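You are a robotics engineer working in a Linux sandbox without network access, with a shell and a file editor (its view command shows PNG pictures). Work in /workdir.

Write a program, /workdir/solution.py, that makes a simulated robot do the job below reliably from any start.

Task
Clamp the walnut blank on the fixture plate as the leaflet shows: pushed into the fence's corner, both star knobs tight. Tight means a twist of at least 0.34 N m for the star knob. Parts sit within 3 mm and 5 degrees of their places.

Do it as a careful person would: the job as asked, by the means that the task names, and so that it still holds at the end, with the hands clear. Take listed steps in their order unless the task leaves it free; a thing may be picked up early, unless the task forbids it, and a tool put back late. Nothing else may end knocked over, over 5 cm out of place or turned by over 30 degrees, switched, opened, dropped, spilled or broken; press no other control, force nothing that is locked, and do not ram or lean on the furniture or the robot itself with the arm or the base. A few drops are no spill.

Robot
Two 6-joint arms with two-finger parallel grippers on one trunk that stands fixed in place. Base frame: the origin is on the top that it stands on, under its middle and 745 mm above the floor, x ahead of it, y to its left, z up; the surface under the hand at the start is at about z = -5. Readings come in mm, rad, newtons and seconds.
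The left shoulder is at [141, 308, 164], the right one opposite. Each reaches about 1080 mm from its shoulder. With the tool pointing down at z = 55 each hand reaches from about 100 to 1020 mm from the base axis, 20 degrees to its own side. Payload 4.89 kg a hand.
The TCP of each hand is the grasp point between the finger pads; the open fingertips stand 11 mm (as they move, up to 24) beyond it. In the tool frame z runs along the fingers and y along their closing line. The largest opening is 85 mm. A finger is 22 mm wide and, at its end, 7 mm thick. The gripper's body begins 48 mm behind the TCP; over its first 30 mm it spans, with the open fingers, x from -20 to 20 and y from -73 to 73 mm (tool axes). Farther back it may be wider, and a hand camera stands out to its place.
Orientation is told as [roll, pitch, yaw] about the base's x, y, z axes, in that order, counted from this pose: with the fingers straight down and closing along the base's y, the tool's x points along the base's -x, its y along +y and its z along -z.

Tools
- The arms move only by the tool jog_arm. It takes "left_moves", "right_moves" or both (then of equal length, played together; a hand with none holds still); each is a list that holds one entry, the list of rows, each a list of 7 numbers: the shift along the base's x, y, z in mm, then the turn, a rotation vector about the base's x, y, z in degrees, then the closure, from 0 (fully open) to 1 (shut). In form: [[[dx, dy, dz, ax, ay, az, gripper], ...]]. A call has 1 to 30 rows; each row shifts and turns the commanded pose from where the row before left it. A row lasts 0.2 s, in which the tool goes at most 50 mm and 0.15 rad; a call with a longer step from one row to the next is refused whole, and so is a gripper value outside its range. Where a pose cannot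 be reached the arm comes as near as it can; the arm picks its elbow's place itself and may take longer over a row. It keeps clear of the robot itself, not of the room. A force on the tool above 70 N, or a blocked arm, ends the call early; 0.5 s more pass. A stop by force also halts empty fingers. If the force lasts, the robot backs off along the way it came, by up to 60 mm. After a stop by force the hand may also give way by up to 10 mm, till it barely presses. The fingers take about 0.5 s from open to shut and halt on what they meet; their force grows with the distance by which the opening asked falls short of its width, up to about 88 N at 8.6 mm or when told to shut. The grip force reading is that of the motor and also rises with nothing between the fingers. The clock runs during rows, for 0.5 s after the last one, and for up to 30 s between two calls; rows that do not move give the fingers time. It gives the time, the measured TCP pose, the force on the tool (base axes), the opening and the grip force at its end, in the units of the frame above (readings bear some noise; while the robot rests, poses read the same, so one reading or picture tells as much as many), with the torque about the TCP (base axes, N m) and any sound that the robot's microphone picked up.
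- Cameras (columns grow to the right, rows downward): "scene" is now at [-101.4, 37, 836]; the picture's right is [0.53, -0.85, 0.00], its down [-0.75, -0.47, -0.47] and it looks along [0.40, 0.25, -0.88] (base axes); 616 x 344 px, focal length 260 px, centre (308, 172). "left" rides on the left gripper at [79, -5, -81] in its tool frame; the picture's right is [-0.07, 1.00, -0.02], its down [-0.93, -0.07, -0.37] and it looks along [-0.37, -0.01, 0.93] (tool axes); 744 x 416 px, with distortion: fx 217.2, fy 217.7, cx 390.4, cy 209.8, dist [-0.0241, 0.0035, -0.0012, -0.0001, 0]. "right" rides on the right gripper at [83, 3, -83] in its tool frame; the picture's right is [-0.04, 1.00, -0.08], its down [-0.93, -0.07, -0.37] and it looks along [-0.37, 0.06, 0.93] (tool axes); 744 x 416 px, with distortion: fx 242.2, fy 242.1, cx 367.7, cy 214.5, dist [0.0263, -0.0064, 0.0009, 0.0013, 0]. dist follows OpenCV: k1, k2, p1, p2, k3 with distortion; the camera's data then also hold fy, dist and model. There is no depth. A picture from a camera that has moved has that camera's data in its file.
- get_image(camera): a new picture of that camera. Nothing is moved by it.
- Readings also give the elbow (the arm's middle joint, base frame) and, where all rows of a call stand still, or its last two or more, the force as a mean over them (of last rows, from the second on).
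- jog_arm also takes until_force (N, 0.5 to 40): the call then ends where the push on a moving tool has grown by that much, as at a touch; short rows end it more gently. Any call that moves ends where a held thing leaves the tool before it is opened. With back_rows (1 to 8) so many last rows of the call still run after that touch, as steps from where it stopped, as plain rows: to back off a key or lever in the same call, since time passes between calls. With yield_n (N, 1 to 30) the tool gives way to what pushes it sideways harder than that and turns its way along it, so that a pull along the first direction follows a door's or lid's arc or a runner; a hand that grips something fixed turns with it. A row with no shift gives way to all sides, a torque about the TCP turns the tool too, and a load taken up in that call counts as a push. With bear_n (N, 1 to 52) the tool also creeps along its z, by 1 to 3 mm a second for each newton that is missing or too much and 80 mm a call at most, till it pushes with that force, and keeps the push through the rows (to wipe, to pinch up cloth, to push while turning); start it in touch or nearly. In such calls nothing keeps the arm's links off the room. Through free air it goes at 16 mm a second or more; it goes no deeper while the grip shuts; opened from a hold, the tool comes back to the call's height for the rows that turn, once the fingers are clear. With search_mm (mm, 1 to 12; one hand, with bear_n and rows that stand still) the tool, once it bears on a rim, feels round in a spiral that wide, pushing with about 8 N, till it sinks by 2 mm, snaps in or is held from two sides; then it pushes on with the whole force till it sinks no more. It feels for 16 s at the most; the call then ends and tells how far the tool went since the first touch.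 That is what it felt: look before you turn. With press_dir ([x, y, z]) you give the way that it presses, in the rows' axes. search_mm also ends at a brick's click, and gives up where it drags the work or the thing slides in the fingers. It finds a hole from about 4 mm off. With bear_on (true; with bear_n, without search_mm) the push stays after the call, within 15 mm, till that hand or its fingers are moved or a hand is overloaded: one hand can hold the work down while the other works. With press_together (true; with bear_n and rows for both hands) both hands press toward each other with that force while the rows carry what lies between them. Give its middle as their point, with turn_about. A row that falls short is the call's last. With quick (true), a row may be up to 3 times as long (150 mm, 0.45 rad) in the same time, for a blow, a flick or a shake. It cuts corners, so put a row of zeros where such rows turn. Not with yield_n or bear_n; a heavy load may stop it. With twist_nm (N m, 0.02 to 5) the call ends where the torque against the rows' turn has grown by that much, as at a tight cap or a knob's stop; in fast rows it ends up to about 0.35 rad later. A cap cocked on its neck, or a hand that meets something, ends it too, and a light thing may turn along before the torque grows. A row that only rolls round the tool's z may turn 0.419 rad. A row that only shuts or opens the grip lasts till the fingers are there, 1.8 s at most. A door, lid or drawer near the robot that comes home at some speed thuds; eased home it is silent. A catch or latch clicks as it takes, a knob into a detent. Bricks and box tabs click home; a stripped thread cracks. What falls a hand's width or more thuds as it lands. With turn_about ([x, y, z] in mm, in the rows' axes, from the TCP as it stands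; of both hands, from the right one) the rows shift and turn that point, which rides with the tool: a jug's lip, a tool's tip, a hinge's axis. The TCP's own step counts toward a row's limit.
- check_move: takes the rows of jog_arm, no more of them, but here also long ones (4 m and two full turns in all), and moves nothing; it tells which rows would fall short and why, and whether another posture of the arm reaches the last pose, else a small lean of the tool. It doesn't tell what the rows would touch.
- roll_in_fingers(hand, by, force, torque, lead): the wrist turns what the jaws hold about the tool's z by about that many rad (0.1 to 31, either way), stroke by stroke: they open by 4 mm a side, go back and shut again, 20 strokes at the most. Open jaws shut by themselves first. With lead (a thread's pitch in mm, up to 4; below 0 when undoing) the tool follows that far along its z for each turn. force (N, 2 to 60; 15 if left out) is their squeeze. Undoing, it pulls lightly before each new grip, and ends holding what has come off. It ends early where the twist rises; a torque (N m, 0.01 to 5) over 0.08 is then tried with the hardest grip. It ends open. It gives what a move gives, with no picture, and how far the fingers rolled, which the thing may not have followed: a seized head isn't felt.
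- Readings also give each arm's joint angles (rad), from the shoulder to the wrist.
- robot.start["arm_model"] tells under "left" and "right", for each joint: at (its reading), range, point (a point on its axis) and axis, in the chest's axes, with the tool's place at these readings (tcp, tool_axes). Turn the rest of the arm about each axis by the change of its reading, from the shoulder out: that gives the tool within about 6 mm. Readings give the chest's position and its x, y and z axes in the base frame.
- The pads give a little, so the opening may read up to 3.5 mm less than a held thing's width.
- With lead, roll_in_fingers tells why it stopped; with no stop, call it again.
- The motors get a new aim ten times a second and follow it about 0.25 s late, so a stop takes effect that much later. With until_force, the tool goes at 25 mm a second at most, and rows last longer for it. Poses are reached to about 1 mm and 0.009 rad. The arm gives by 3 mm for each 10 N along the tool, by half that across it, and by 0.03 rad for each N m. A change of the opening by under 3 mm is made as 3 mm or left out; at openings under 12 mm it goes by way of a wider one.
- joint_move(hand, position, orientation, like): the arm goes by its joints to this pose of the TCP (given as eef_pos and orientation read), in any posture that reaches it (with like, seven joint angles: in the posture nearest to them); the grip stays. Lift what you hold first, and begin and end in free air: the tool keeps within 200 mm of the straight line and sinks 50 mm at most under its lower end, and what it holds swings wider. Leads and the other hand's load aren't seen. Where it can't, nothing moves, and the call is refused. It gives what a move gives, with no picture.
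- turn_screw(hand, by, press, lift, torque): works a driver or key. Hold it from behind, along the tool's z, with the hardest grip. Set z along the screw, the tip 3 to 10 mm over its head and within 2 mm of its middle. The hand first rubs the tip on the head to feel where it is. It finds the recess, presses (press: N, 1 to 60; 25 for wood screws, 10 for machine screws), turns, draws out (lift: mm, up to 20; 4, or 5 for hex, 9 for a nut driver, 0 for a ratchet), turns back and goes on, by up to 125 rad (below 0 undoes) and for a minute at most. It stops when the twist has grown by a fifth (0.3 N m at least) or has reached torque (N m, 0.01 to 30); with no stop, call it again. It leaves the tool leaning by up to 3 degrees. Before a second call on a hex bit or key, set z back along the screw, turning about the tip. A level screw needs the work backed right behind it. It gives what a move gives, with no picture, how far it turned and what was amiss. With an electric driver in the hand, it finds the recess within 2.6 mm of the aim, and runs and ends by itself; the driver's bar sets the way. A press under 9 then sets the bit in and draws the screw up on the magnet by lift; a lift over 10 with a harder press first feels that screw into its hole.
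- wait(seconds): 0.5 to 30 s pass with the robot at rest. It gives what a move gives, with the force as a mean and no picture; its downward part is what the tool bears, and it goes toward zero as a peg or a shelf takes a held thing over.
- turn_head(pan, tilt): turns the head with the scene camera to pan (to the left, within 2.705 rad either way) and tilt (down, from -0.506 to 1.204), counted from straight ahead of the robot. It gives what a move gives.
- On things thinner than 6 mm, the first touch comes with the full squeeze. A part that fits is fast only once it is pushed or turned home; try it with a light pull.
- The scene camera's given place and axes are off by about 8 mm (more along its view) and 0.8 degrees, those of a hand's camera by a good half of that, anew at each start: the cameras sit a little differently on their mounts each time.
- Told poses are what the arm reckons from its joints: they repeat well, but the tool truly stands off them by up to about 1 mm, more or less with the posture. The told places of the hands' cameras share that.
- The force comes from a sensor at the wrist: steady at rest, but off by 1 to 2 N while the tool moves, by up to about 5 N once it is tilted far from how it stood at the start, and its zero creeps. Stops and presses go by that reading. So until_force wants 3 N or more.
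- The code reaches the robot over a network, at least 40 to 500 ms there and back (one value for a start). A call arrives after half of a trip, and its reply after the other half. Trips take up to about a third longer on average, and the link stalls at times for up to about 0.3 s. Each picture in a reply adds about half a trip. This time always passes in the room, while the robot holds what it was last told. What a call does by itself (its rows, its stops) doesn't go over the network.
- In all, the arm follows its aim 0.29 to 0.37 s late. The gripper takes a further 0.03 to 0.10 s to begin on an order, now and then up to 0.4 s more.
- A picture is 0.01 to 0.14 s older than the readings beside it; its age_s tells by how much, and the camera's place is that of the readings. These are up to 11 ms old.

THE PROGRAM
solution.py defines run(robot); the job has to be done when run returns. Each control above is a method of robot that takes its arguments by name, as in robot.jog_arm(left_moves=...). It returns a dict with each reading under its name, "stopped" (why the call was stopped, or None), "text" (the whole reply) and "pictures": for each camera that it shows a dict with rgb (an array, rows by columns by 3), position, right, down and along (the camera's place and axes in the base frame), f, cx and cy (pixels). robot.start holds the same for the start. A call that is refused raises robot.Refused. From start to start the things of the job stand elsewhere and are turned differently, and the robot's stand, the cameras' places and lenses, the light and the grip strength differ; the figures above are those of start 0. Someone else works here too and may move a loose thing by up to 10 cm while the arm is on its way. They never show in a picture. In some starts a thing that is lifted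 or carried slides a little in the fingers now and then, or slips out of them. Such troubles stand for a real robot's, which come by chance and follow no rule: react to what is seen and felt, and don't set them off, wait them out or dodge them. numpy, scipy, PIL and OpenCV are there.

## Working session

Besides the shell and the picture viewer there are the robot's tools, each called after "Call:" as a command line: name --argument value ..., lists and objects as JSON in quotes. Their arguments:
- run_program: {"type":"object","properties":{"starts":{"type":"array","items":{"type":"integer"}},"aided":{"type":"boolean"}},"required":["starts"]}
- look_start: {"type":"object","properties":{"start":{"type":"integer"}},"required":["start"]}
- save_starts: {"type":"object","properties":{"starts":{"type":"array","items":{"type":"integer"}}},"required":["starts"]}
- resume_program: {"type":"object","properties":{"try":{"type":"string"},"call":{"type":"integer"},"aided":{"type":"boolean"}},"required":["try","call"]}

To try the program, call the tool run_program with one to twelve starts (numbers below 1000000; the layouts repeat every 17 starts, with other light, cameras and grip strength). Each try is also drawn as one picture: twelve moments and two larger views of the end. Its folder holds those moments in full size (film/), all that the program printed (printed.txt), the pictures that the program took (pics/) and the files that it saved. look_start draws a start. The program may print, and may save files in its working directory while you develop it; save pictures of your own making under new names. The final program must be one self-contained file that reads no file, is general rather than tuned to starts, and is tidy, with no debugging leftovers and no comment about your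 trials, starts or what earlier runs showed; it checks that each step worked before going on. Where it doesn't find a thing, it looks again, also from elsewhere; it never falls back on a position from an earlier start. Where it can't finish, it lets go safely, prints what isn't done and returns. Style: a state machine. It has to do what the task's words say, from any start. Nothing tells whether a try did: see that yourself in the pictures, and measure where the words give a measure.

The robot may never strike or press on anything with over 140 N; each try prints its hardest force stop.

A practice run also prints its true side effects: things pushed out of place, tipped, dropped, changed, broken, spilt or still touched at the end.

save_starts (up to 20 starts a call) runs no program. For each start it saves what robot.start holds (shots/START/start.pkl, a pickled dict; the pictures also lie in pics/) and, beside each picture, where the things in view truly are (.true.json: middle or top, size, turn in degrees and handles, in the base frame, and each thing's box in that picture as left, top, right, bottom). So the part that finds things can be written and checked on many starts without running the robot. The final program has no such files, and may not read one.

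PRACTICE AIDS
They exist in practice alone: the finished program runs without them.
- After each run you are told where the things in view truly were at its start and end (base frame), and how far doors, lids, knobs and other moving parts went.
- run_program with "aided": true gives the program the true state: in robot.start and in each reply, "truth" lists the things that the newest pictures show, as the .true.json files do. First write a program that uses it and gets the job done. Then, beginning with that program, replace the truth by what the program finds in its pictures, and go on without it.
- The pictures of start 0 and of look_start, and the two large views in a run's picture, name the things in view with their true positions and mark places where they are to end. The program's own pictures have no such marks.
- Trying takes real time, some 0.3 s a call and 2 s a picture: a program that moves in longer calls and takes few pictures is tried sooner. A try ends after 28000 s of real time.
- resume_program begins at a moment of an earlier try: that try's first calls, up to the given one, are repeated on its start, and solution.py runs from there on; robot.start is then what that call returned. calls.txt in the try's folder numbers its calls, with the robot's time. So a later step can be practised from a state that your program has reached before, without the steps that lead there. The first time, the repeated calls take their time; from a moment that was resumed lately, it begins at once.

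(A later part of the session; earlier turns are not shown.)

```bash
cd /workdir && ls && cat py && for f in src/*.py; do echo "=== $f"; cat $f; done
```

```text
dev.py
pics
py
runs
shots
solution.py
src
start0
tmp
#!/bin/bash
export PYTHONPATH=/workdir:$PYTHONPATH OMP_NUM_THREADS=1 OPENBLAS_NUM_THREADS=1
exec python3 "$@"
=== src/a_head.py
"""Clamp the walnut blank on the fixture plate, in the order of the leaflet.

Lengths are in mm and angles in rad. A pose is a 4 x 4 matrix, in the base frame unless its name says otherwise.
"""
import itertools
import math
from functools import cached_property, lru_cache

import cv2
import numpy as np
from scipy.spatial.transform import Rotation

X, Y, Z = np.eye(3)
DEG = math.pi / 180


# ---------------------------------------------------------------- geometry

def turn(vector):
    """The rotation matrix of a rotation vector."""
    return cv2.Rodrigues(np.array(vector, float))[0]


def turn_vector(rotation):
    return Rotation.from_matrix(rotation).as_rotvec()


def pose(position=(0, 0, 0), rotation=None):
    result = np.eye(4)
    result[:3, 3] = position
    if rotation is not None:
        result[:3, :3] = rotation
    return result


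def inverse(frame):
    return pose(-frame[:3, 3] @ frame[:3, :3], frame[:3, :3].T)


def carry(frame, points):
    return np.asarray(points, float) @ frame[:3, :3].T + frame[:3, 3]


def shifted(frame, shift):
    return pose(frame[:3, 3] + shift, frame[:3, :3])


def nudged(frame, step):
    """The frame shifted by step[:3] and turned about its own origin by step[3:6], in its parent's axes."""
    return pose(frame[:3, 3] + step[:3], turn(step[3:6]) @ frame[:3, :3])


def heading(frame):
    return math.atan2(frame[1, 0], frame[0, 0])


def wrap(angle, period=2 * math.pi):
    return (angle + period / 2) % period - period / 2


def length(vector):
    return float(np.linalg.norm(vector))


def unit(vector):
    return vector / np.maximum(np.linalg.norm(vector, axis=-1, keepdims=True), 1e-9)


def circle(radius, z, x=0.0, y=0.0, count=24):
    angles = np.arange(count) * 2 * math.pi / count
    return np.column_stack([x + radius * np.cos(angles), y + radius * np.sin(angles), np.full(count, z)])


def lathe(profile, x=0.0, y=0.0, count=24):
    return np.vstack([circle(radius, z, x, y, count) for radius, z in profile])


def prism(outline, low, high):
    return np.array([(x, y, z) for z in (low, high) for x, y in outline], float)


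def box(xs, ys, zs):
    return np.array(list(itertools.product(xs, ys, zs)), float)


def solve(residuals, spread, start=None, rounds=3, soft=0.5):
    """Robust least squares for unknowns that are expected within `spread` of zero; a spread of 0 fixes one."""
    spread = np.asarray(spread, float)
    free = np.flatnonzero(spread)
    value = np.zeros(len(spread)) if start is None else np.array(start, float)
    for _ in range(rounds):
        now = residuals(value)
        slope = np.empty((len(now), len(free)))
        for column, index in enumerate(free):
            probe = value.copy()
            probe[index] += 1e-3 * spread[index]
            slope[:, column] = (residuals(probe) - now) / 1e-3
        step = np.zeros(len(free))
        for _ in range(4):
            weighted = slope.T / (1 + ((now + slope @ step) / soft) ** 2) / (2 * soft) ** 2
            step = -np.linalg.solve(weighted @ slope + np.eye(len(free)), weighted @ now + value[free] / spread[free])
        value[free] += step * spread[free]
    return value


=== src/b_shapes.py
# ---------------------------------------------------------------- shapes

class Shape:
    """A union of convex pieces, with rims: circles that show as an edge from the side where they run anticlockwise.

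    A tint weighs the logs of red, green and blue so that they are higher inside an outline than outside.
    """

    def __init__(self, pieces, tint=(0, 0, 0), rims=(), scale=1.0):
        groups = list(pieces) + [rim for rim, _ in rims]
        self.corners = np.vstack(groups) * scale
        indices = np.split(np.arange(len(self.corners)), np.cumsum([len(group) for group in groups])[:-1])
        self.pieces = indices[:len(pieces)]
        self.rims = [(index, rim_tint) for index, (_, rim_tint) in zip(indices[len(pieces):], rims)]
        self.tint = tint

    def placed(self, frame):
        corners = carry(frame, self.corners)
        return [corners[piece] for piece in self.pieces]


def finger_tip(gap):
    """How far the fingertips stand beyond the TCP at this gap."""
    return math.sqrt(57.5 ** 2 - (gap / 2 - 5.6) ** 2) - 33


def pad_pieces(gap):
    tip = finger_tip(gap)
    return [box((-11, 11), (side * gap / 2, side * (gap / 2 + 7)), (tip - 37.5, tip)) for side in (1, -1)]


def hand_pieces(gap):
    """The gripper as convex pieces in the tool frame."""
    tip, inner = finger_tip(gap), gap / 2
    knuckle_z = -68 - 0.23 * gap
    finger = [
        np.vstack([box((-7.5, 7.5), (inner + 5, inner + 10), (tip - 20, tip - 13)),
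                   box((-8, 8), (inner + 2, inner + 15), (tip - 50, tip - 36))]),
        np.vstack([box((-14, 14), (inner + 1, inner + 14), (tip - 50, tip - 39)),
                   box((-20, 20), (0.6 * inner + 3, 0.6 * inner + 17), (0.6 * tip - 60, 0.6 * tip - 53)),
                   box((-20, 20), (7, 20), (-84, -76))]),
        np.vstack([box((-14, 14), (inner + 8, inner + 32), (tip - 56, tip - 45)),
                   box((-14, 14), (25, 62 + 0.1 * gap), (knuckle_z - 8, knuckle_z + 5))])]
    return (pad_pieces(gap) + [piece * (1, side, 1) for piece in finger for side in (1, -1)]
            + [lathe([(39, -150), (39, -85), (30, -64)], count=12)])


=== src/c_vision.py
# ---------------------------------------------------------------- pictures and contour fitting

TINTS = {"red": (1.0, -1.0, 0.0), "blue": (-1.0, 0.0, 1.0), "yellow": (0.3, 0.7, -1.0),
         "dark": (-0.33, -0.33, -0.33), "brown": (1.7, -2.3, 0.0)}


class Mount:
    """How a camera truly sits, against the place that the robot tells for it."""

    def __init__(self):
        self.error = np.zeros(6)
        self.calibrated = False


class View:
    """One picture with its camera; for a hand's camera also the tool's pose and the fingers' gap."""

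    def __init__(self, picture, mount, tool=None, gap=None):
        self.raw = np.ascontiguousarray(picture["rgb"], np.uint8)
        self.height, self.width = self.raw.shape[:2]
        axes = np.column_stack([picture["right"], picture["down"], picture["along"]])
        self.told = pose(picture["position"], Rotation.from_matrix(axes).as_matrix())
        self.focal = np.array([picture["f"], picture.get("fy", picture["f"])], float)
        self.centre = np.array([picture["cx"], picture["cy"]], float) - 0.5
        self.distortion = np.array(picture.get("dist", np.zeros(5)), float)
        self.mount, self.tool, self.gap = mount, tool, gap

    @property
    def eye(self):
        return self.told @ nudged(np.eye(4), self.mount.error)

    def smooth(self, blur=0.7):
        return cv2.GaussianBlur(self.raw.astype(np.float32), (0, 0), blur)

    def tint(self, name, blur=0.7):
        return np.log(self.smooth(blur) + 8) @ np.array(TINTS[name], np.float32)

    def flat(self, points, eye=None):
        """Points on the undistorted image plane at unit distance."""
        eye = self.eye if eye is None else eye
        local = (points - eye[:3, 3]) @ eye[:3, :3]
        return np.clip(local[..., :2] / np.maximum(local[..., 2:], 1e-3), -30, 30)

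    def pixels(self, flat):
        k1, k2, p1, p2, k3 = self.distortion
        x, y = flat[..., 0], flat[..., 1]
        square = x * x + y * y
        fade = np.minimum(1, 4.5 / np.maximum(square, 1e-9))
        near = square * fade
        radial = 1 + near * (k1 + near * (k2 + near * k3))
        bent = np.stack([x * radial + fade * (2 * p1 * x * y + p2 * (square + 2 * x * x)),
                         y * radial + fade * (p1 * (square + 2 * y * y) + 2 * p2 * x * y)], axis=-1)
        return bent * self.focal + self.centre

    def project(self, points, eye=None):
        return self.pixels(self.flat(np.asarray(points, float), eye))

    def rays(self, pixels):
        flat = (np.asarray(pixels, float) - self.centre) / self.focal
        for _ in range(8):
            flat = flat + (pixels - self.pixels(flat)) / self.focal
        return unit(np.concatenate([flat, np.ones_like(flat[..., :1])], axis=-1)) @ self.eye[:3, :3].T

    def on_level(self, pixels, z):
        """Where the rays of these pixels meet the level z."""
        rays, origin = self.rays(pixels), self.eye[:3, 3]
        return origin + rays * (z - origin[2]) / np.minimum(rays[..., 2:], -0.02)

    @cached_property
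    def open_area(self):
        """The pixels that the camera's own hand doesn't cover."""
        covered = np.zeros((self.height, self.width), np.uint8)
        if self.tool is not None:
            for piece in hand_pieces(self.gap):
                self.paint(covered, carry(self.tool, piece))
            margin = 5 if self.mount.calibrated else 25
            covered = cv2.dilate(covered, np.ones((margin, margin), np.uint8))
        covered[:2] = covered[-2:] = covered[:, :2] = covered[:, -2:] = 1
        return covered == 0

    def paint(self, image, corners, origin=(0, 0), value=1):
        hull = cv2.convexHull(np.round((self.project(corners) - origin) * 8).astype(np.int32))
        cv2.fillConvexPoly(image, hull, value, shift=3)

    def lookup(self, image, pixels):
        column = np.clip(np.round(pixels[..., 0]).astype(int), 0, self.width - 1)
        row = np.clip(np.round(pixels[..., 1]).astype(int), 0, self.height - 1)
        return image[row, column]

    def shows(self, points):
        return self.lookup(self.open_area, self.project(points))


def hull_order(flat):
    return cv2.convexHull(flat.astype(np.float32), returnPoints=False)[:, 0]


def depth_inside(points, polygon):
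    """How far points lie inside a convex, counter-clockwise polygon; negative outside."""
    along = unit(np.roll(polygon, -1, axis=0) - polygon)
    inward = np.column_stack([-along[:, 1], along[:, 0]])
    return (points @ inward.T - np.sum(polygon * inward, axis=1)).min(axis=1)


class Contour:
    """Points along the outline of a shape in one view, each with the picture's edge that lies nearest."""

    def __init__(self, view, shape, corners, reach, hidden_by=(), spacing=1.5):
        self.view = view
        flat = view.flat(corners) * view.focal[0]
        eye = view.eye[:3, 3]
        hulls = [piece[hull_order(flat[piece])] for piece in shape.pieces]
        loops = [(hull, shape.tint, True) for hull in hulls]
        for rim, tint in shape.rims:
            a, b, c = corners[rim[[0, len(rim) // 3, 2 * len(rim) // 3]]]
            if unit(np.cross(b - a, c - a)) @ unit(eye - a) > 0.25:
                loops.append((rim[::-1], tint, False))
        first = np.concatenate([loop for loop, _, _ in loops] + [[]]).astype(int)
        second = np.concatenate([np.roll(loop, -1) for loop, _, _ in loops] + [[]]).astype(int)
        owner = np.repeat(np.arange(len(loops)), [len(loop) for loop, _, _ in loops]).astype(int)
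        sides = np.linalg.norm(flat[second] - flat[first], axis=1)
        ends = np.cumsum(sides)
        marks = np.arange(spacing / 2, sides.sum(), max(spacing, sides.sum() / 900))
        side = np.minimum(np.searchsorted(ends, marks), len(sides) - 1)
        first, second, owner = first[side], second[side], owner[side]
        share = (1 - (ends[side] - marks) / sides[side])[:, None]
        points = flat[first] * (1 - share) + flat[second] * share
        along = unit(flat[second] - flat[first])
        outward = np.column_stack([along[:, 1], -along[:, 0]])
        pixels = view.pixels(points / view.focal[0])
        keep = view.lookup(view.open_area, pixels)
        outer = np.array([is_outer for _, _, is_outer in loops], bool)[owner]
        for hull in hulls if len(hulls) > 1 else []:
            keep &= ~outer | (depth_inside(points + 0.7 * outward, flat[hull]) < 0)
        for piece in hidden_by:
            cover = view.flat(piece) * view.focal[0]
            keep &= depth_inside(points, cover[hull_order(cover)]) < -2
        along = unit(view.pixels((points + along) / view.focal[0]) - pixels)[keep]
        self.first, self.second, self.share, self.outer = first[keep], second[keep], share[keep], outer[keep]
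        self.normals = np.column_stack([along[:, 1], -along[:, 0]])
        self.pixels = pixels[keep]
        self.offsets, self.found = np.zeros(keep.sum()), np.zeros(keep.sum(), bool)
        if keep.any():
            self._find_edges(np.array([tint for _, tint, _ in loops])[owner[keep]], along, reach)
        self.edges = self.pixels + self.normals * self.offsets[:, None]

    def _find_edges(self, tints, along, reach):
        steps = np.arange(-math.ceil(reach) - 2, math.ceil(reach) + 2.1, 0.5)
        grid = self.pixels[:, None] + self.normals[:, None] * steps[:, None]
        low = np.maximum(grid.min(axis=(0, 1)).astype(int) - 5, 0)
        high = grid.max(axis=(0, 1)).astype(int) + 6
        patch = cv2.GaussianBlur(self.view.raw[low[1]:high[1], low[0]:high[0]].astype(np.float32), (0, 0), 0.6)
        profile = sum(cv2.remap(patch, (grid - low + along[:, None] * aside).astype(np.float32), None,
                                cv2.INTER_CUBIC, borderMode=cv2.BORDER_REPLICATE) for aside in (-0.7, 0, 0.7)) / 3
        profile = np.maximum(profile, 0)
        slope = np.linalg.norm(profile[:, 5:-1] + profile[:, 4:-2] - profile[:, 2:-4] - profile[:, 1:-5], axis=2) / 3
        logs = np.log(profile + 8)
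        change = logs[:, 1:-7] - logs[:, 7:-1]
        contrast = np.where(tints.any(axis=1)[:, None], np.einsum("nsc,nc->ns", change, tints),
                            np.linalg.norm(change, axis=2))
        before, here, after = slope[:, :-2], slope[:, 1:-1], slope[:, 2:]
        steps = steps[4:-4]
        sharp = here / (profile[:, 4:-4].mean(axis=2) + 25)
        merit = np.sqrt(sharp) * np.clip(contrast, 0, 0.6) * np.exp(-(steps / reach) ** 2)
        merit *= (here >= before) & (here > after) & (contrast > 0.07) & (sharp > 0.03) & (np.abs(steps) <= reach)
        best = np.arange(len(merit)), merit.argmax(axis=1)
        bend = np.minimum(before[best] - 2 * here[best] + after[best], -1e-6)
        self.found = merit[best] > 0
        self.offsets = (steps[best[1]] + 0.25 * (before[best] - after[best]) / bend) * self.found

    def misses(self, corners, eye=None):
        """How many pixels the outline with these corners lies off each edge that was found."""
        points = corners[self.first] * (1 - self.share) + corners[self.second] * self.share
        return np.sum((self.view.project(points, eye) - self.edges) * self.normals, axis=1)[self.found]

    @property
    def hits(self):
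        return self.found & (np.abs(self.offsets) < 0.9)


def fit(views, shape, place, spread, reaches=(5, 3, 2), hidden_by=(), start=None):
    """Fit the unknowns of place(unknowns, view) -> corners to the views' edges.

    Returns the unknowns and the share of the outline that lies on an edge.
    """
    value = np.zeros(len(spread)) if start is None else start
    for reach in reaches:
        contours = [Contour(view, shape, place(value, view), reach, hidden_by) for view in views]
        value = solve(lambda trial: np.concatenate([c.misses(place(trial, c.view)) for c in contours]),
                      spread, value, rounds=1, soft=max(0.35, reach / 5))
    hits = np.concatenate([Contour(view, shape, place(value, view), 1.5, hidden_by).hits for view in views])
    return value, hits.sum() / max(len(hits), 12)


def fit_pose(views, shape, frame, spread, reaches=(5, 3, 2), hidden_by=()):
    step, support = fit(views, shape, lambda trial, _: carry(nudged(frame, trial), shape.corners),
                        spread, reaches, hidden_by)
    return nudged(frame, step), support


=== src/e_arm.py
# ---------------------------------------------------------------- the arms' kinematics

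UPPER_ARM, FOREARM, WRIST_ASIDE, WRIST_LINK, TOOL_LENGTH = 425.0, 392.0, 134.0, 100.0, 242.0
DOWN = np.diag([-1.0, 1.0, -1.0])


def tool_axes(yaw, pitch=0.0, roll=0.0):
    return turn(Z * yaw) @ turn(Y * pitch) @ turn(X * roll) @ DOWN


def cross(a, b):
    return np.array([a[1] * b[2] - a[2] * b[1], a[2] * b[0] - a[0] * b[2], a[0] * b[1] - a[1] * b[0]])


class Posture:
    """An arm with its elbow up and its tool at a given pose; `inward` is +1 if its wrist is offset to the left."""

    def __init__(self, base, inward, tool):
        self.base, self.tool = base, tool
        self.wrist = tool[:3, 3] - TOOL_LENGTH * tool[:3, 2]
        dx, dy, dz = self.wrist - base
        self.radius = math.sqrt(max(dx * dx + dy * dy - WRIST_ASIDE ** 2, 1.0))
        self.pan = wrap(math.atan2(dy, dx) - math.atan2(inward * WRIST_ASIDE, self.radius))
        ahead = np.array([math.cos(self.pan), math.sin(self.pan), 0.0])
        left = np.array([-ahead[1], ahead[0], 0.0])
        self.aside = inward * left
        link = cross(tool[:3, 2], left)
        self.link = link / max(length(link), 1e-6)
        out, up = self.radius - WRIST_LINK * (self.link @ ahead), dz - WRIST_LINK * self.link[2]
        cosine = (out * out + up * up - UPPER_ARM ** 2 - FOREARM ** 2) / (2 * UPPER_ARM * FOREARM)
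        self.bend = math.acos(min(max(cosine, -1), 1))
        lean = math.atan2(out, up) - math.atan2(FOREARM * math.sin(self.bend), UPPER_ARM + FOREARM * cosine)
        self.elbow = base + UPPER_ARM * (math.sin(lean) * ahead + math.cos(lean) * Z)
        self.roll = math.atan2(-self.link @ tool[:3, 1], -self.link @ tool[:3, 0])
        self.in_reach = (self.radius > 70 and abs(self.pan) < 2.9 and 0.3 < self.bend < 2.84
                         and length(link) > 0.4 and abs(self.roll) < 3.0)
```

```bash
cd /workdir && cat dev.py && cat tmp/base.py && cat tmp/cal0.py && cat tmp/tr.py && cat tmp/grid.py && ls tmp runs shots | head -150
```

```text
"""dev helper: loads the source pieces into one namespace"""
import glob,pickle,sys,time
for _f in sorted(glob.glob('/workdir/src/*.py')):
    exec(compile(open(_f).read(),_f,'exec'))
np.set_printoptions(precision=2,suppress=True,linewidth=160)
def tool_of(r,h):
    return pose(r[h+'_eef_pos'],Rotation.from_euler('xyz',r[h+'_orientation']).as_matrix()@np.diag([-1.,1,-1]))
def load_log(path,mounts=None):
    mounts=mounts or {h:Mount() for h in('left','right','scene')}
    out=[]
    for l in pickle.load(open(path,'rb')):
        h=l['hand'];v=View(l['o']['pictures'][h],mounts[h],*((tool_of(l['r'],h),l['r'][h+'_finger_gap']) if h!='scene' else ()))
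        v.tag=l['tag'];v.hand=h;v.truth=l['o'].get('truth');v.r=l['r'];out.append(v)
    return out
def overlay(view,items,size=400,pad=15,gamma=.7,box_=None):
    cs=[Contour(view,s,c,2) for s,c in items]
    P=np.vstack([view.project(c) for s,c in items])
    lo=P.min(0)-pad;hi=P.max(0)+pad;c=(lo+hi)/2;w=min(max(hi-lo),760)
    if box_: c=np.array(box_[:2]);w=box_[2]
    k=size/w;M=np.array([[k,0,size/2-k*c[0]],[0,k,size/2-k*c[1]]])
    im=cv2.warpAffine(view.raw[:,:,::-1].copy(),M,(size,size),flags=cv2.INTER_CUBIC)
    im=(255*(im/255.)**gamma).astype(np.uint8)
    for C in cs:
        for p,h in zip(C.pixels,C.hits):
            q=M@[*p,1];cv2.circle(im,(int(round(q[0])),int(round(q[1]))),1,(0,255,0) if h else (255,0,255),-1)
    return im[::-1,::-1].copy() if view.tool is not None else im
def sheet(ims,cols,path='/workdir/tmp/a.png'):
    ims=list(ims)
    while len(ims)%cols: ims.append(ims[0]*0)
    cv2.imwrite(path,np.vstack([np.hstack(ims[i:i+cols]) for i in range(0,len(ims),cols)]))
def topdown(view,z,xr,yr,res):
    xs=np.arange(xr[1],xr[0],-res);ys=np.arange(yr[1],yr[0],-res)
    G=np.stack([*np.meshgrid(xs,ys,indexing='ij'),np.full((len(xs),len(ys)),z)],-1)
    return cv2.remap(view.raw[:,:,::-1].copy(),view.project(G).astype(np.float32),None,cv2.INTER_CUBIC)
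import numpy as np, pickle, time
from scipy.spatial.transform import Rotation as Rot
R0=np.diag([-1.,1,-1])
LOG=[]
class A:
    def __init__(s,robot,h):
        s.r=robot;s.h=h;s.upd(robot.start);s.g=0
    def upd(s,o):
        s.o=o;s.p=np.array(o[s.h+'_eef_pos']);s.R=Rot.from_euler('xyz',o[s.h+'_orientation'])
    def say(s,tag=''):
        o=s.o;h=s.h
        known=('clock','left_','right_','chest','head pan','left joints','right joints')
        extra=[l for l in o['text'].split('\n') if not l.startswith(known)]
        print(tag,o['clock'],s.p,np.round(np.degrees(o[h+'_orientation']),1),'F',o[h+'_force'],'T',o[h+'_ft_torque'],'gap',o[h+'_finger_gap'],o[h+'_gripper_force'],o['stopped'],extra)
    def rows(s,rows,tag='',**k):
        o=s.r.jog_arm(**{s.h+'_moves':[[list(map(float,r)) for r in rows]]},**k)
        s.upd(o);s.say(tag);return o
    def go(s,p,rpy,g=None,n=None,**k):
        if g is not None:s.g=g
        d=np.array(p)-s.p; rv=(Rot.from_euler('xyz',rpy,degrees=True)*s.R.inv()).as_rotvec()
        n=n or int(max(np.linalg.norm(d)/40,np.linalg.norm(rv)/0.14))+1
        return s.rows([[*(d/n),*np.degrees(rv/n),s.g]]*n,str(np.round(p,1))+str(rpy),**k)
    def pic(s,tag=''):
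        s.upd(s.r.wait(seconds=0.5));s.say('  wait');o=s.r.get_image(camera=s.h)
        LOG.append(dict(tag=tag,hand=s.h,o=o,r=s.o))
        return o
def dump(): pickle.dump(LOG,open('log.pkl','wb'))
from dev import *
V=load_log('runs/006_start0/log.pkl');m=V[0].mount
v=V[1]
# ring centres read off the rotated 0.9-scale montage
px=np.array([(211,162),(359,154),(238,286),(379,276)])/.9;px=np.array([743,415])-px
P=v.on_level(px,14);print(P,length(P[0]-P[1])/4,length(P[2]-P[3])/3)
def plate(p,rh=5.6,ro=10.5):
    rims=[]
    for i in range(4):
        for j in range(6):
            x,y=(1.5-i)*p,(2.5-j)*p
            if (i,j) in((2,1),(2,4)):continue
            if (i,j) in((0,0),(0,4)):rims.append((circle(ro,0,x,y),TINTS['yellow']))
            elif (i,j) in((3,1),(3,4)):rims.append((circle(ro,0,x,y),TINTS['blue']))
            else: rims.append((circle(rh,0,x,y),TINTS['dark']))
    return Shape([],rims=rims)
p0=length(P[0]-P[1])/4
Q=np.array([(1.5,2.5),(1.5,-1.5),(-1.5,1.5),(-1.5,-1.5)])*p0
A,_=cv2.estimateAffinePartial2D(Q,P[:,:2].copy(),ransacReprojThreshold=20)
F=pose([*A[:,2],14],turn(Z*math.atan2(A[1,0],A[0,0])))
S=plate(p0)
use=V[:8]+[V[i] for i in(18,27,28,32,33)]
for PS in (.5,):
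  cs=[]
  for v in use:
    v.centre=np.array([390.4,209.8])-PS
    best=max((fit_pose([v],S,shifted(F,(dx,dy,0)),[10,10,10,.02,.02,.03],(6,4,3,2,2)) for dx in(-6,0,6) for dy in (-6,0,6)),key=lambda r:r[1])
    
    cs.append(Contour(v,S,carry(best[0],S.corners),2))
  def res(x):
    C=carry(nudged(F,x[6:12]),plate(p0+x[12],5.6+x[13],10.5+x[14]).corners)
    return np.concatenate([c.misses(C,nudged(c.view.told,x[15+6*i:21+6*i])@nudged(np.eye(4),x[:6])) for i,c in enumerate(cs)])
  x=solve(res,[5,5,5,.01,.01,.01,10,10,10,.01,.01,.05,2,1,1]+[.4,.4,.4,.001,.001,.001]*len(cs),rounds=4,soft=.3)
  print('mount',x[:3],x[3:6]/DEG,'plate',nudged(F,x[6:12])[:3,3],turn_vector(nudged(F,x[6:12])[:3,:3])/DEG,p0+x[12],5.6+x[13],10.5+x[14],'res',np.median(abs(res(x))))
  if 1:

    pickle.dump((x[:6],nudged(F,x[6:12])),open('tmp/cal0.pkl','wb'))
import json,pickle
import sys
for s in map(int,sys.argv[1:]):
    T=json.load(open(f'shots/{s}/pics/000_scene.true.json'))['things']
    d=pickle.load(open(f'shots/{s}/start.pkl','rb'))
    print(s,'L',d['left_eef_pos'],'R',d['right_eef_pos'], 'z',T[0]['foot_top_z'][0])
    o={}
    for t in T:
        if 'gear' in t['name'] or 'spacer' in t['name']: continue
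        o.setdefault(t['name'].split()[-1],[]).append('(%d,%d%s%s)'%(t['centre'][0],t['centre'][1],',y%d'%t['yaw'] if t['name'].split()[-1] in('fence','blank','arm','leaflet') else '',' T%d'%t['tilt'] if t['tilt'] else ''))
    print('  ',' '.join(k+''.join(v) for k,v in o.items()))
    print('     ',{t['name'].split()[-1]:[int(x) for x in t['size']] for t in T if t['name'].split()[-1] in ('fence','blank','post','knob')})
import cv2,numpy as np,sys
# usage: grid.py out cols scale rot files...
out,cols,sc,rot=sys.argv[1],int(sys.argv[2]),float(sys.argv[3]),int(sys.argv[4])
ims=[]
for f in sys.argv[5:]:
    i=cv2.imread(f)
    if rot: i=i[::-1,::-1].copy()
    i=cv2.resize(i,(int(744*sc),int(416*sc)),interpolation=cv2.INTER_CUBIC if sc>1 else cv2.INTER_AREA)
    cv2.putText(i,f.split('/')[-1][:-4],(4,14),0,.5,(0,0,255),1)
    ims.append(i)
while len(ims)%cols: ims.append(ims[0]*0)
cv2.imwrite(out,np.vstack([np.hstack(ims[i:i+cols]) for i in range(0,len(ims),cols)]))
runs:
002_start1
003_start0
005_start0
006_start0
007_start0
008_start0
009_start0
010_start0
011_start0

shots:
0
1
10
100015
11
12
13
14
15
16
17
18
19
2
20
21
22
23
24
25
26
27
28
29
3
30
31
32
33
4
49
5
6
66
7
8
9

tmp:
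a.png
base.py
cal0.pkl
cal0.py
grid.py
m0.png
m12.png
m16.png
m4.png
m8.png
meas.py
meas2.py
meas3.py
meas4.py
meas_head.py
mont.py
pr.py
t.py
tr.py
v.py
```

View /workdir/start0/pics/000_scene.png

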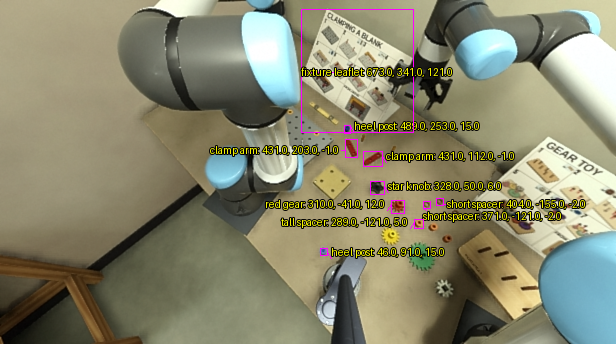

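```bash
cd /workdir && ./py tmp/tr.py 0 1 2 3 4 5 6 7 8 9 10 11 12 13 14 15 16; python3 -c "
import json
T=json.load(open('shots/0/pics/000_scene.true.json'))
print(T.keys())
for t in T['things']: print(t)
" | cut -c1-330; ls runs/008_start0 runs/008_start0/pics | head -30
```

```text
0 L [483.3, 562.5, 255.4] R [467.3, 84.8, 293.4] z -5.0
   fence(498,606,y-106) blank(401,698,y83) pin(484,181)(499,64) post(46,91)(489,253) arm(431,203,y-38)(431,112,y66) washer(526,414)(509,336) knob(328,50) leaflet(673,341,y-102)
      {'fence': [176, 67, 11], 'blank': [157, 52, 17], 'post': [20, 20, 41], 'knob': [47, 48, 23]}
1 L [300.9, 774.4, 353.9] R [386.2, 40.0, 305.9] z -1.0
   fence(262,744,y-69) blank(477,751,y76) pin(515,592)(412,297) post(503,245)(152,355) arm(501,351,y170)(456,193,y-66) washer(543,501)(534,422) knob(372,98)(511,84)
      {'fence': [185, 70, 12], 'blank': [166, 55, 18], 'post': [21, 21, 43], 'knob': [50, 51, 24]}
2 L [563.0, 579.8, 274.9] R [466.8, 86.0, 264.8] z -10.0
   fence(456,724,y-82) blank(205,600,y76) post(435,402)(347,243) arm(418,269,y106)(359,161,y-105) washer(493,467)(485,387) knob(494,151) leaflet(638,397,y-96)
      {'fence': [176, 67, 11], 'blank': [158, 52, 17], 'post': [20, 20, 41], 'knob': [47, 48, 23]}
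3 L [350.5, 897.2, 287.9] R [465.9, 89.6, 270.0] z -2.0
   fence(376,775,y-61) blank(180,829,y66) pin(195,518) post(358,214)(370,311) arm(437,354,y-121)(401,216,y17) washer(510,546)(505,466) knob(206,192)(460,163)
      {'fence': [179, 68, 11], 'blank': [160, 53, 17], 'post': [21, 21, 41], 'knob': [48, 49, 23]}
4 L [455.6, 416.9, 356.9] R [387.7, 13.5, 341.3] z -8.0
   fence(445,438,y-88) blank(359,605,y-91) post(490,70)(203,95) arm(423,10,y-167)(472,-54,y-28) washer(471,269)(466,189) knob(137,184)(330,60) leaflet(639,263,y-95)
      {'fence': [177, 67, 11], 'blank': [158, 52, 17], 'post': [20, 20, 41], 'knob': [48, 49, 23]}
5 L [374.2, 492.4, 353.8] R [470.3, 64.2, 257.1] z -10.0
   fence(210,815,y-128) blank(447,789,y-61) pin(491,471)(538,161) post(587,154)(214,511) arm(233,431,y-160)(477,231,y-121) washer(538,509)(528,429) knob(482,333)(270,114)
      {'fence': [182, 69, 12], 'blank': [163, 54, 17], 'post': [21, 21, 42], 'knob': [49, 50, 24]}
6 L [163.6, 803.9, 281.1] R [513.4, -282.0, 281.0] z -1.0
   fence(528,612,y-108) blank(360,597,y-32) pin(209,378)(325,78) post(448,233)(171,420) arm(69,236,y-97)(408,139,y16) washer(515,391)(497,302) knob(181,281)(517,126)
      {'fence': [178, 68, 11], 'blank': [160, 53, 17], 'post': [21, 21, 41], 'knob': [48, 49, 23]}
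7 L [491.9, 270.8, 289.8] R [573.6, -252.6, 313.4] z -8.0
   fence(337,352,y-68) blank(137,262,y-116) pin(297,258)(331,-268) post(274,-84) arm(413,-104,y85)(583,-143,y81) washer(456,130)(470,52) knob(243,-375)(497,-160) leaflet(608,141,y-82)
      {'fence': [179, 68, 11], 'blank': [160, 53, 17], 'post': [21, 21, 41], 'knob': [48, 49, 24]}
8 L [498.7, 326.6, 298.7] R [579.3, -190.1, 356.3] z -7.0
   fence(424,353,y-87) blank(142,239,y36) pin(406,-351)(542,-243) post(225,34)(139,-284) arm(364,-304,y138)(86,-177,y149) washer(502,75)(495,-4) knob(207,-119)(362,-210) leaflet(643,32,y-95)
      {'fence': [182, 69, 11], 'blank': [163, 54, 17], 'post': [21, 21, 42], 'knob': [49, 50, 24]}
9 L [411.3, 477.2, 272.7] R [561.4, 3.8, 307.9] z -6.0
   fence(361,704,y-97) post(463,96)(321,27) arm(352,197,y-29)(294,145,y50) washer(393,436)(388,356) knob(-63,332)(156,14) leaflet(532,450,y-89)
      {'fence': [182, 69, 11], 'post': [21, 21, 42], 'knob': [49, 50, 24]}
10 L [563.1, 253.5, 306.1] R [555.4, -235.0, 338.6] z -3.0
   fence(357,318,y-105) blank(194,283,y-139) arm(343,-118,y-100)(440,-159,y166) washer(467,89)(470,9) knob(344,-288) leaflet(635,49,y-90)
      {'fence': [182, 69, 11], 'blank': [162, 54, 17], 'knob': [49, 50, 24]}
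11 L [575.9, 233.6, 259.5] R [534.2, -173.0, 340.0] z -3.0
   fence(361,297,y-73) blank(270,439,y-177) pin(600,-175) arm(449,-139,y-119)(324,-225,y139) washer(499,129)(495,49) post(339,-299) knob(189,-230)(203,16) leaflet(656,104,y-94)
      {'fence': [176, 67, 11], 'blank': [158, 52, 17], 'post': [20, 20, 41], 'knob': [47, 48, 23]}
12 L [431.5, 508.5, 262.4] R [383.8, 56.3, 299.6] z -4.0
   fence(320,755,y13) blank(508,667,y109) pin(408,272)(379,231) post(484,113)(226,574) arm(429,95,y1)(322,112,y25) washer(532,451)(519,372) knob(485,300)(226,409) leaflet(677,449,y-102)
      {'fence': [180, 68, 11], 'blank': [161, 53, 17], 'post': [21, 21, 42], 'knob': [48, 49, 24]}
13 L [556.1, 537.9, 354.8] R [472.2, 52.8, 277.4] z -6.0
   fence(411,445,y-92) blank(95,265,y47) post(427,30)(197,-112) arm(236,-171,y-174)(481,-9,y-2) washer(486,221)(479,141) knob(390,-168)(113,-23) leaflet(616,93,y-95)
      {'fence': [183, 69, 12], 'blank': [164, 54, 17], 'post': [21, 21, 42], 'knob': [49, 50, 24]}
14 L [385.0, 524.8, 286.6] R [383.6, 63.4, 312.2] z -5.0
   fence(354,685,y-65) blank(513,610,y60) pin(417,203)(523,242) post(287,511)(100,144) arm(398,135,y49)(445,45,y138) washer(555,384)(534,306) knob(479,175)(363,51)
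      {'fence': [184, 70, 12], 'blank': [165, 54, 17], 'post': [21, 21, 43], 'knob': [49, 51, 24]}
15 L [491.2, 585.7, 273.2] R [474.8, 15.1, 284.7] z -9.0
   fence(208,438,y-53) blank(-11,248,y-46) pin(274,334) post(281,41)(255,-17 T90) arm(360,63,y-86)(345,-54,y-79) washer(332,251)(339,172) knob(-30,123)(122,-157) leaflet(465,323,y-80)
      {'fence': [185, 70, 12], 'blank': [165, 54, 18], 'post': [21, 21, 43], 'knob': [50, 51, 24]}
16 L [468.2, 515.6, 285.5] R [560.2, 19.5, 306.5] z -6.0
   fence(387,644,y-113) blank(227,643,y-142) pin(392,123) arm(465,43,y-21)(357,62,y-101) washer(487,373)(472,294) post(331,178) knob(431,182)(263,29) leaflet(623,324,y-101)
      {'fence': [176, 67, 11], 'blank': [158, 52, 17], 'post': [20, 20, 41], 'knob': [47, 48, 23]}
dict_keys(['time_s', 'things'])
{'name': 'corner fence', 'centre': [498.0, 606.0, 0.0], 'size': [176.0, 67.0, 11.0], 'yaw': -106.0, 'tilt': 0, 'foot_top_z': [-5.0, 6.0]}
{'name': 'walnut blank', 'centre': [401.0, 698.0, 3.0], 'size': [157.0, 52.0, 17.0], 'yaw': 83.0, 'tilt': 0, 'foot_top_z': [-5.0, 11.0]}
{'name': 'locating pin', 'centre': [484.0, 181.0, 14.0], 'size': [11.0, 11.0, 39.0], 'yaw': 125.0, 'tilt': 0, 'foot_top_z': [-5.0, 34.0]}
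{'name': 'heel post', 'centre': [46.0, 91.0, 15.0], 'size': [20.0, 20.0, 41.0], 'yaw': 105.0, 'tilt': 0, 'foot_top_z': [-5.0, 35.0], 'box': [320, 248, 327, 255]}
{'name': 'clamp arm', 'centre': [431.0, 203.0, -1.0], 'size': [22.0, 78.0, 9.0], 'yaw': -38.0, 'tilt': 0, 'foot_top_z': [-5.0, 4.0], 'box': [345, 139, 357, 157]}
{'name': 'thick washer', 'centre': [526.0, 414.0, 5.0], 'size': [22.0, 22.0, 5.0], 'yaw': 168.0, 'tilt': 0, 'foot_top_z': [3.0, 7.0]}
{'name': 'locating pin', 'centre': [499.0, 64.0, 14.0], 'size': [11.0, 11.0, 39.0], 'yaw': 31.0, 'tilt': 0, 'foot_top_z': [-5.0, 34.0]}
{'name': 'heel post', 'centre': [489.0, 253.0, 15.0], 'size': [20.0, 20.0, 41.0], 'yaw': -160.0, 'tilt': 0, 'foot_top_z': [-5.0, 35.0], 'box': [344, 125, 350, 133]}
{'name': 'clamp arm', 'centre': [431.0, 112.0, -1.0], 'size': [22.0, 78.0, 9.0], 'yaw': 66.0, 'tilt': 0, 'foot_top_z': [-5.0, 4.0], 'box': [363, 151, 382, 166]}
{'name': 'thick washer', 'centre': [509.0, 336.0, 5.0], 'size': [22.0, 22.0, 5.0], 'yaw': 168.0, 'tilt': 0, 'foot_top_z': [3.0, 7.0]}
{'name': 'star knob', 'centre': [328.0, 50.0, 6.0], 'size': [47.0, 48.0, 23.0], 'yaw': 145.0, 'tilt': 0, 'foot_top_z': [-5.0, 18.0], 'handles': [[329.0, 49.0, 12.0]], 'box': [370, 181, 384, 194]}
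{'name': 'fixture leaflet', 'centre': [673.0, 341.0, 121.0], 'size': [399.0, 183.0, 252.0], 'yaw': -102.0, 'tilt': 0, 'foot_top_z': [-5.0, 247.0], 'box': [301, 9, 413, 132]}
{'name': 'red gear', 'centre': [310.0, -41.0, 12.0], 'size': [44.0, 42.0, 35.0], 'yaw': 148.0, 'tilt': 0, 'foot_top_z': [-5.0, 29.0], 'box': [391, 200, 404, 213]}
{'name': 'short spacer', 'centre': [371.0, -121.0, -2.0], 'size': [21.0, 21.0, 7.0], 'yaw': 153.0, 'tilt': 0, 'foot_top_z': [-5.0, 2.0], 'box': [423, 201, 430, 208]}
{'name': 'short spacer', 'centre': [404.0, -155.0, -2.0], 'size': [21.0, 21.0, 7.0], 'yaw': -149.0, 'tilt': 0, 'foot_top_z': [-5.0, 2.0], 'box': [436, 198, 443, 205]}
{'name': 'tall spacer', 'centre': [289.0, -121.0, 5.0], 'size': [21.0, 21.0, 21.0], 'yaw': -164.0, 'tilt': 0, 'foot_top_z': [-5.0, 16.0], 'box': [414, 219, 423, 228]}
runs/008_start0:
calls.txt
film
film.png
log.pkl
pics
printed.txt
solution.py

runs/008_start0/pics:
000_left.json
000_left.png
000_right.json
000_right.png
000_scene.json
000_scene.png
011_left.json
011_left.png
014_left.json
014_left.png
018_left.json
018_left.png
025_left.json
025_left.png
029_left.json
029_left.png
034_left.json
034_left.png
042_left.json
042_left.png
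```

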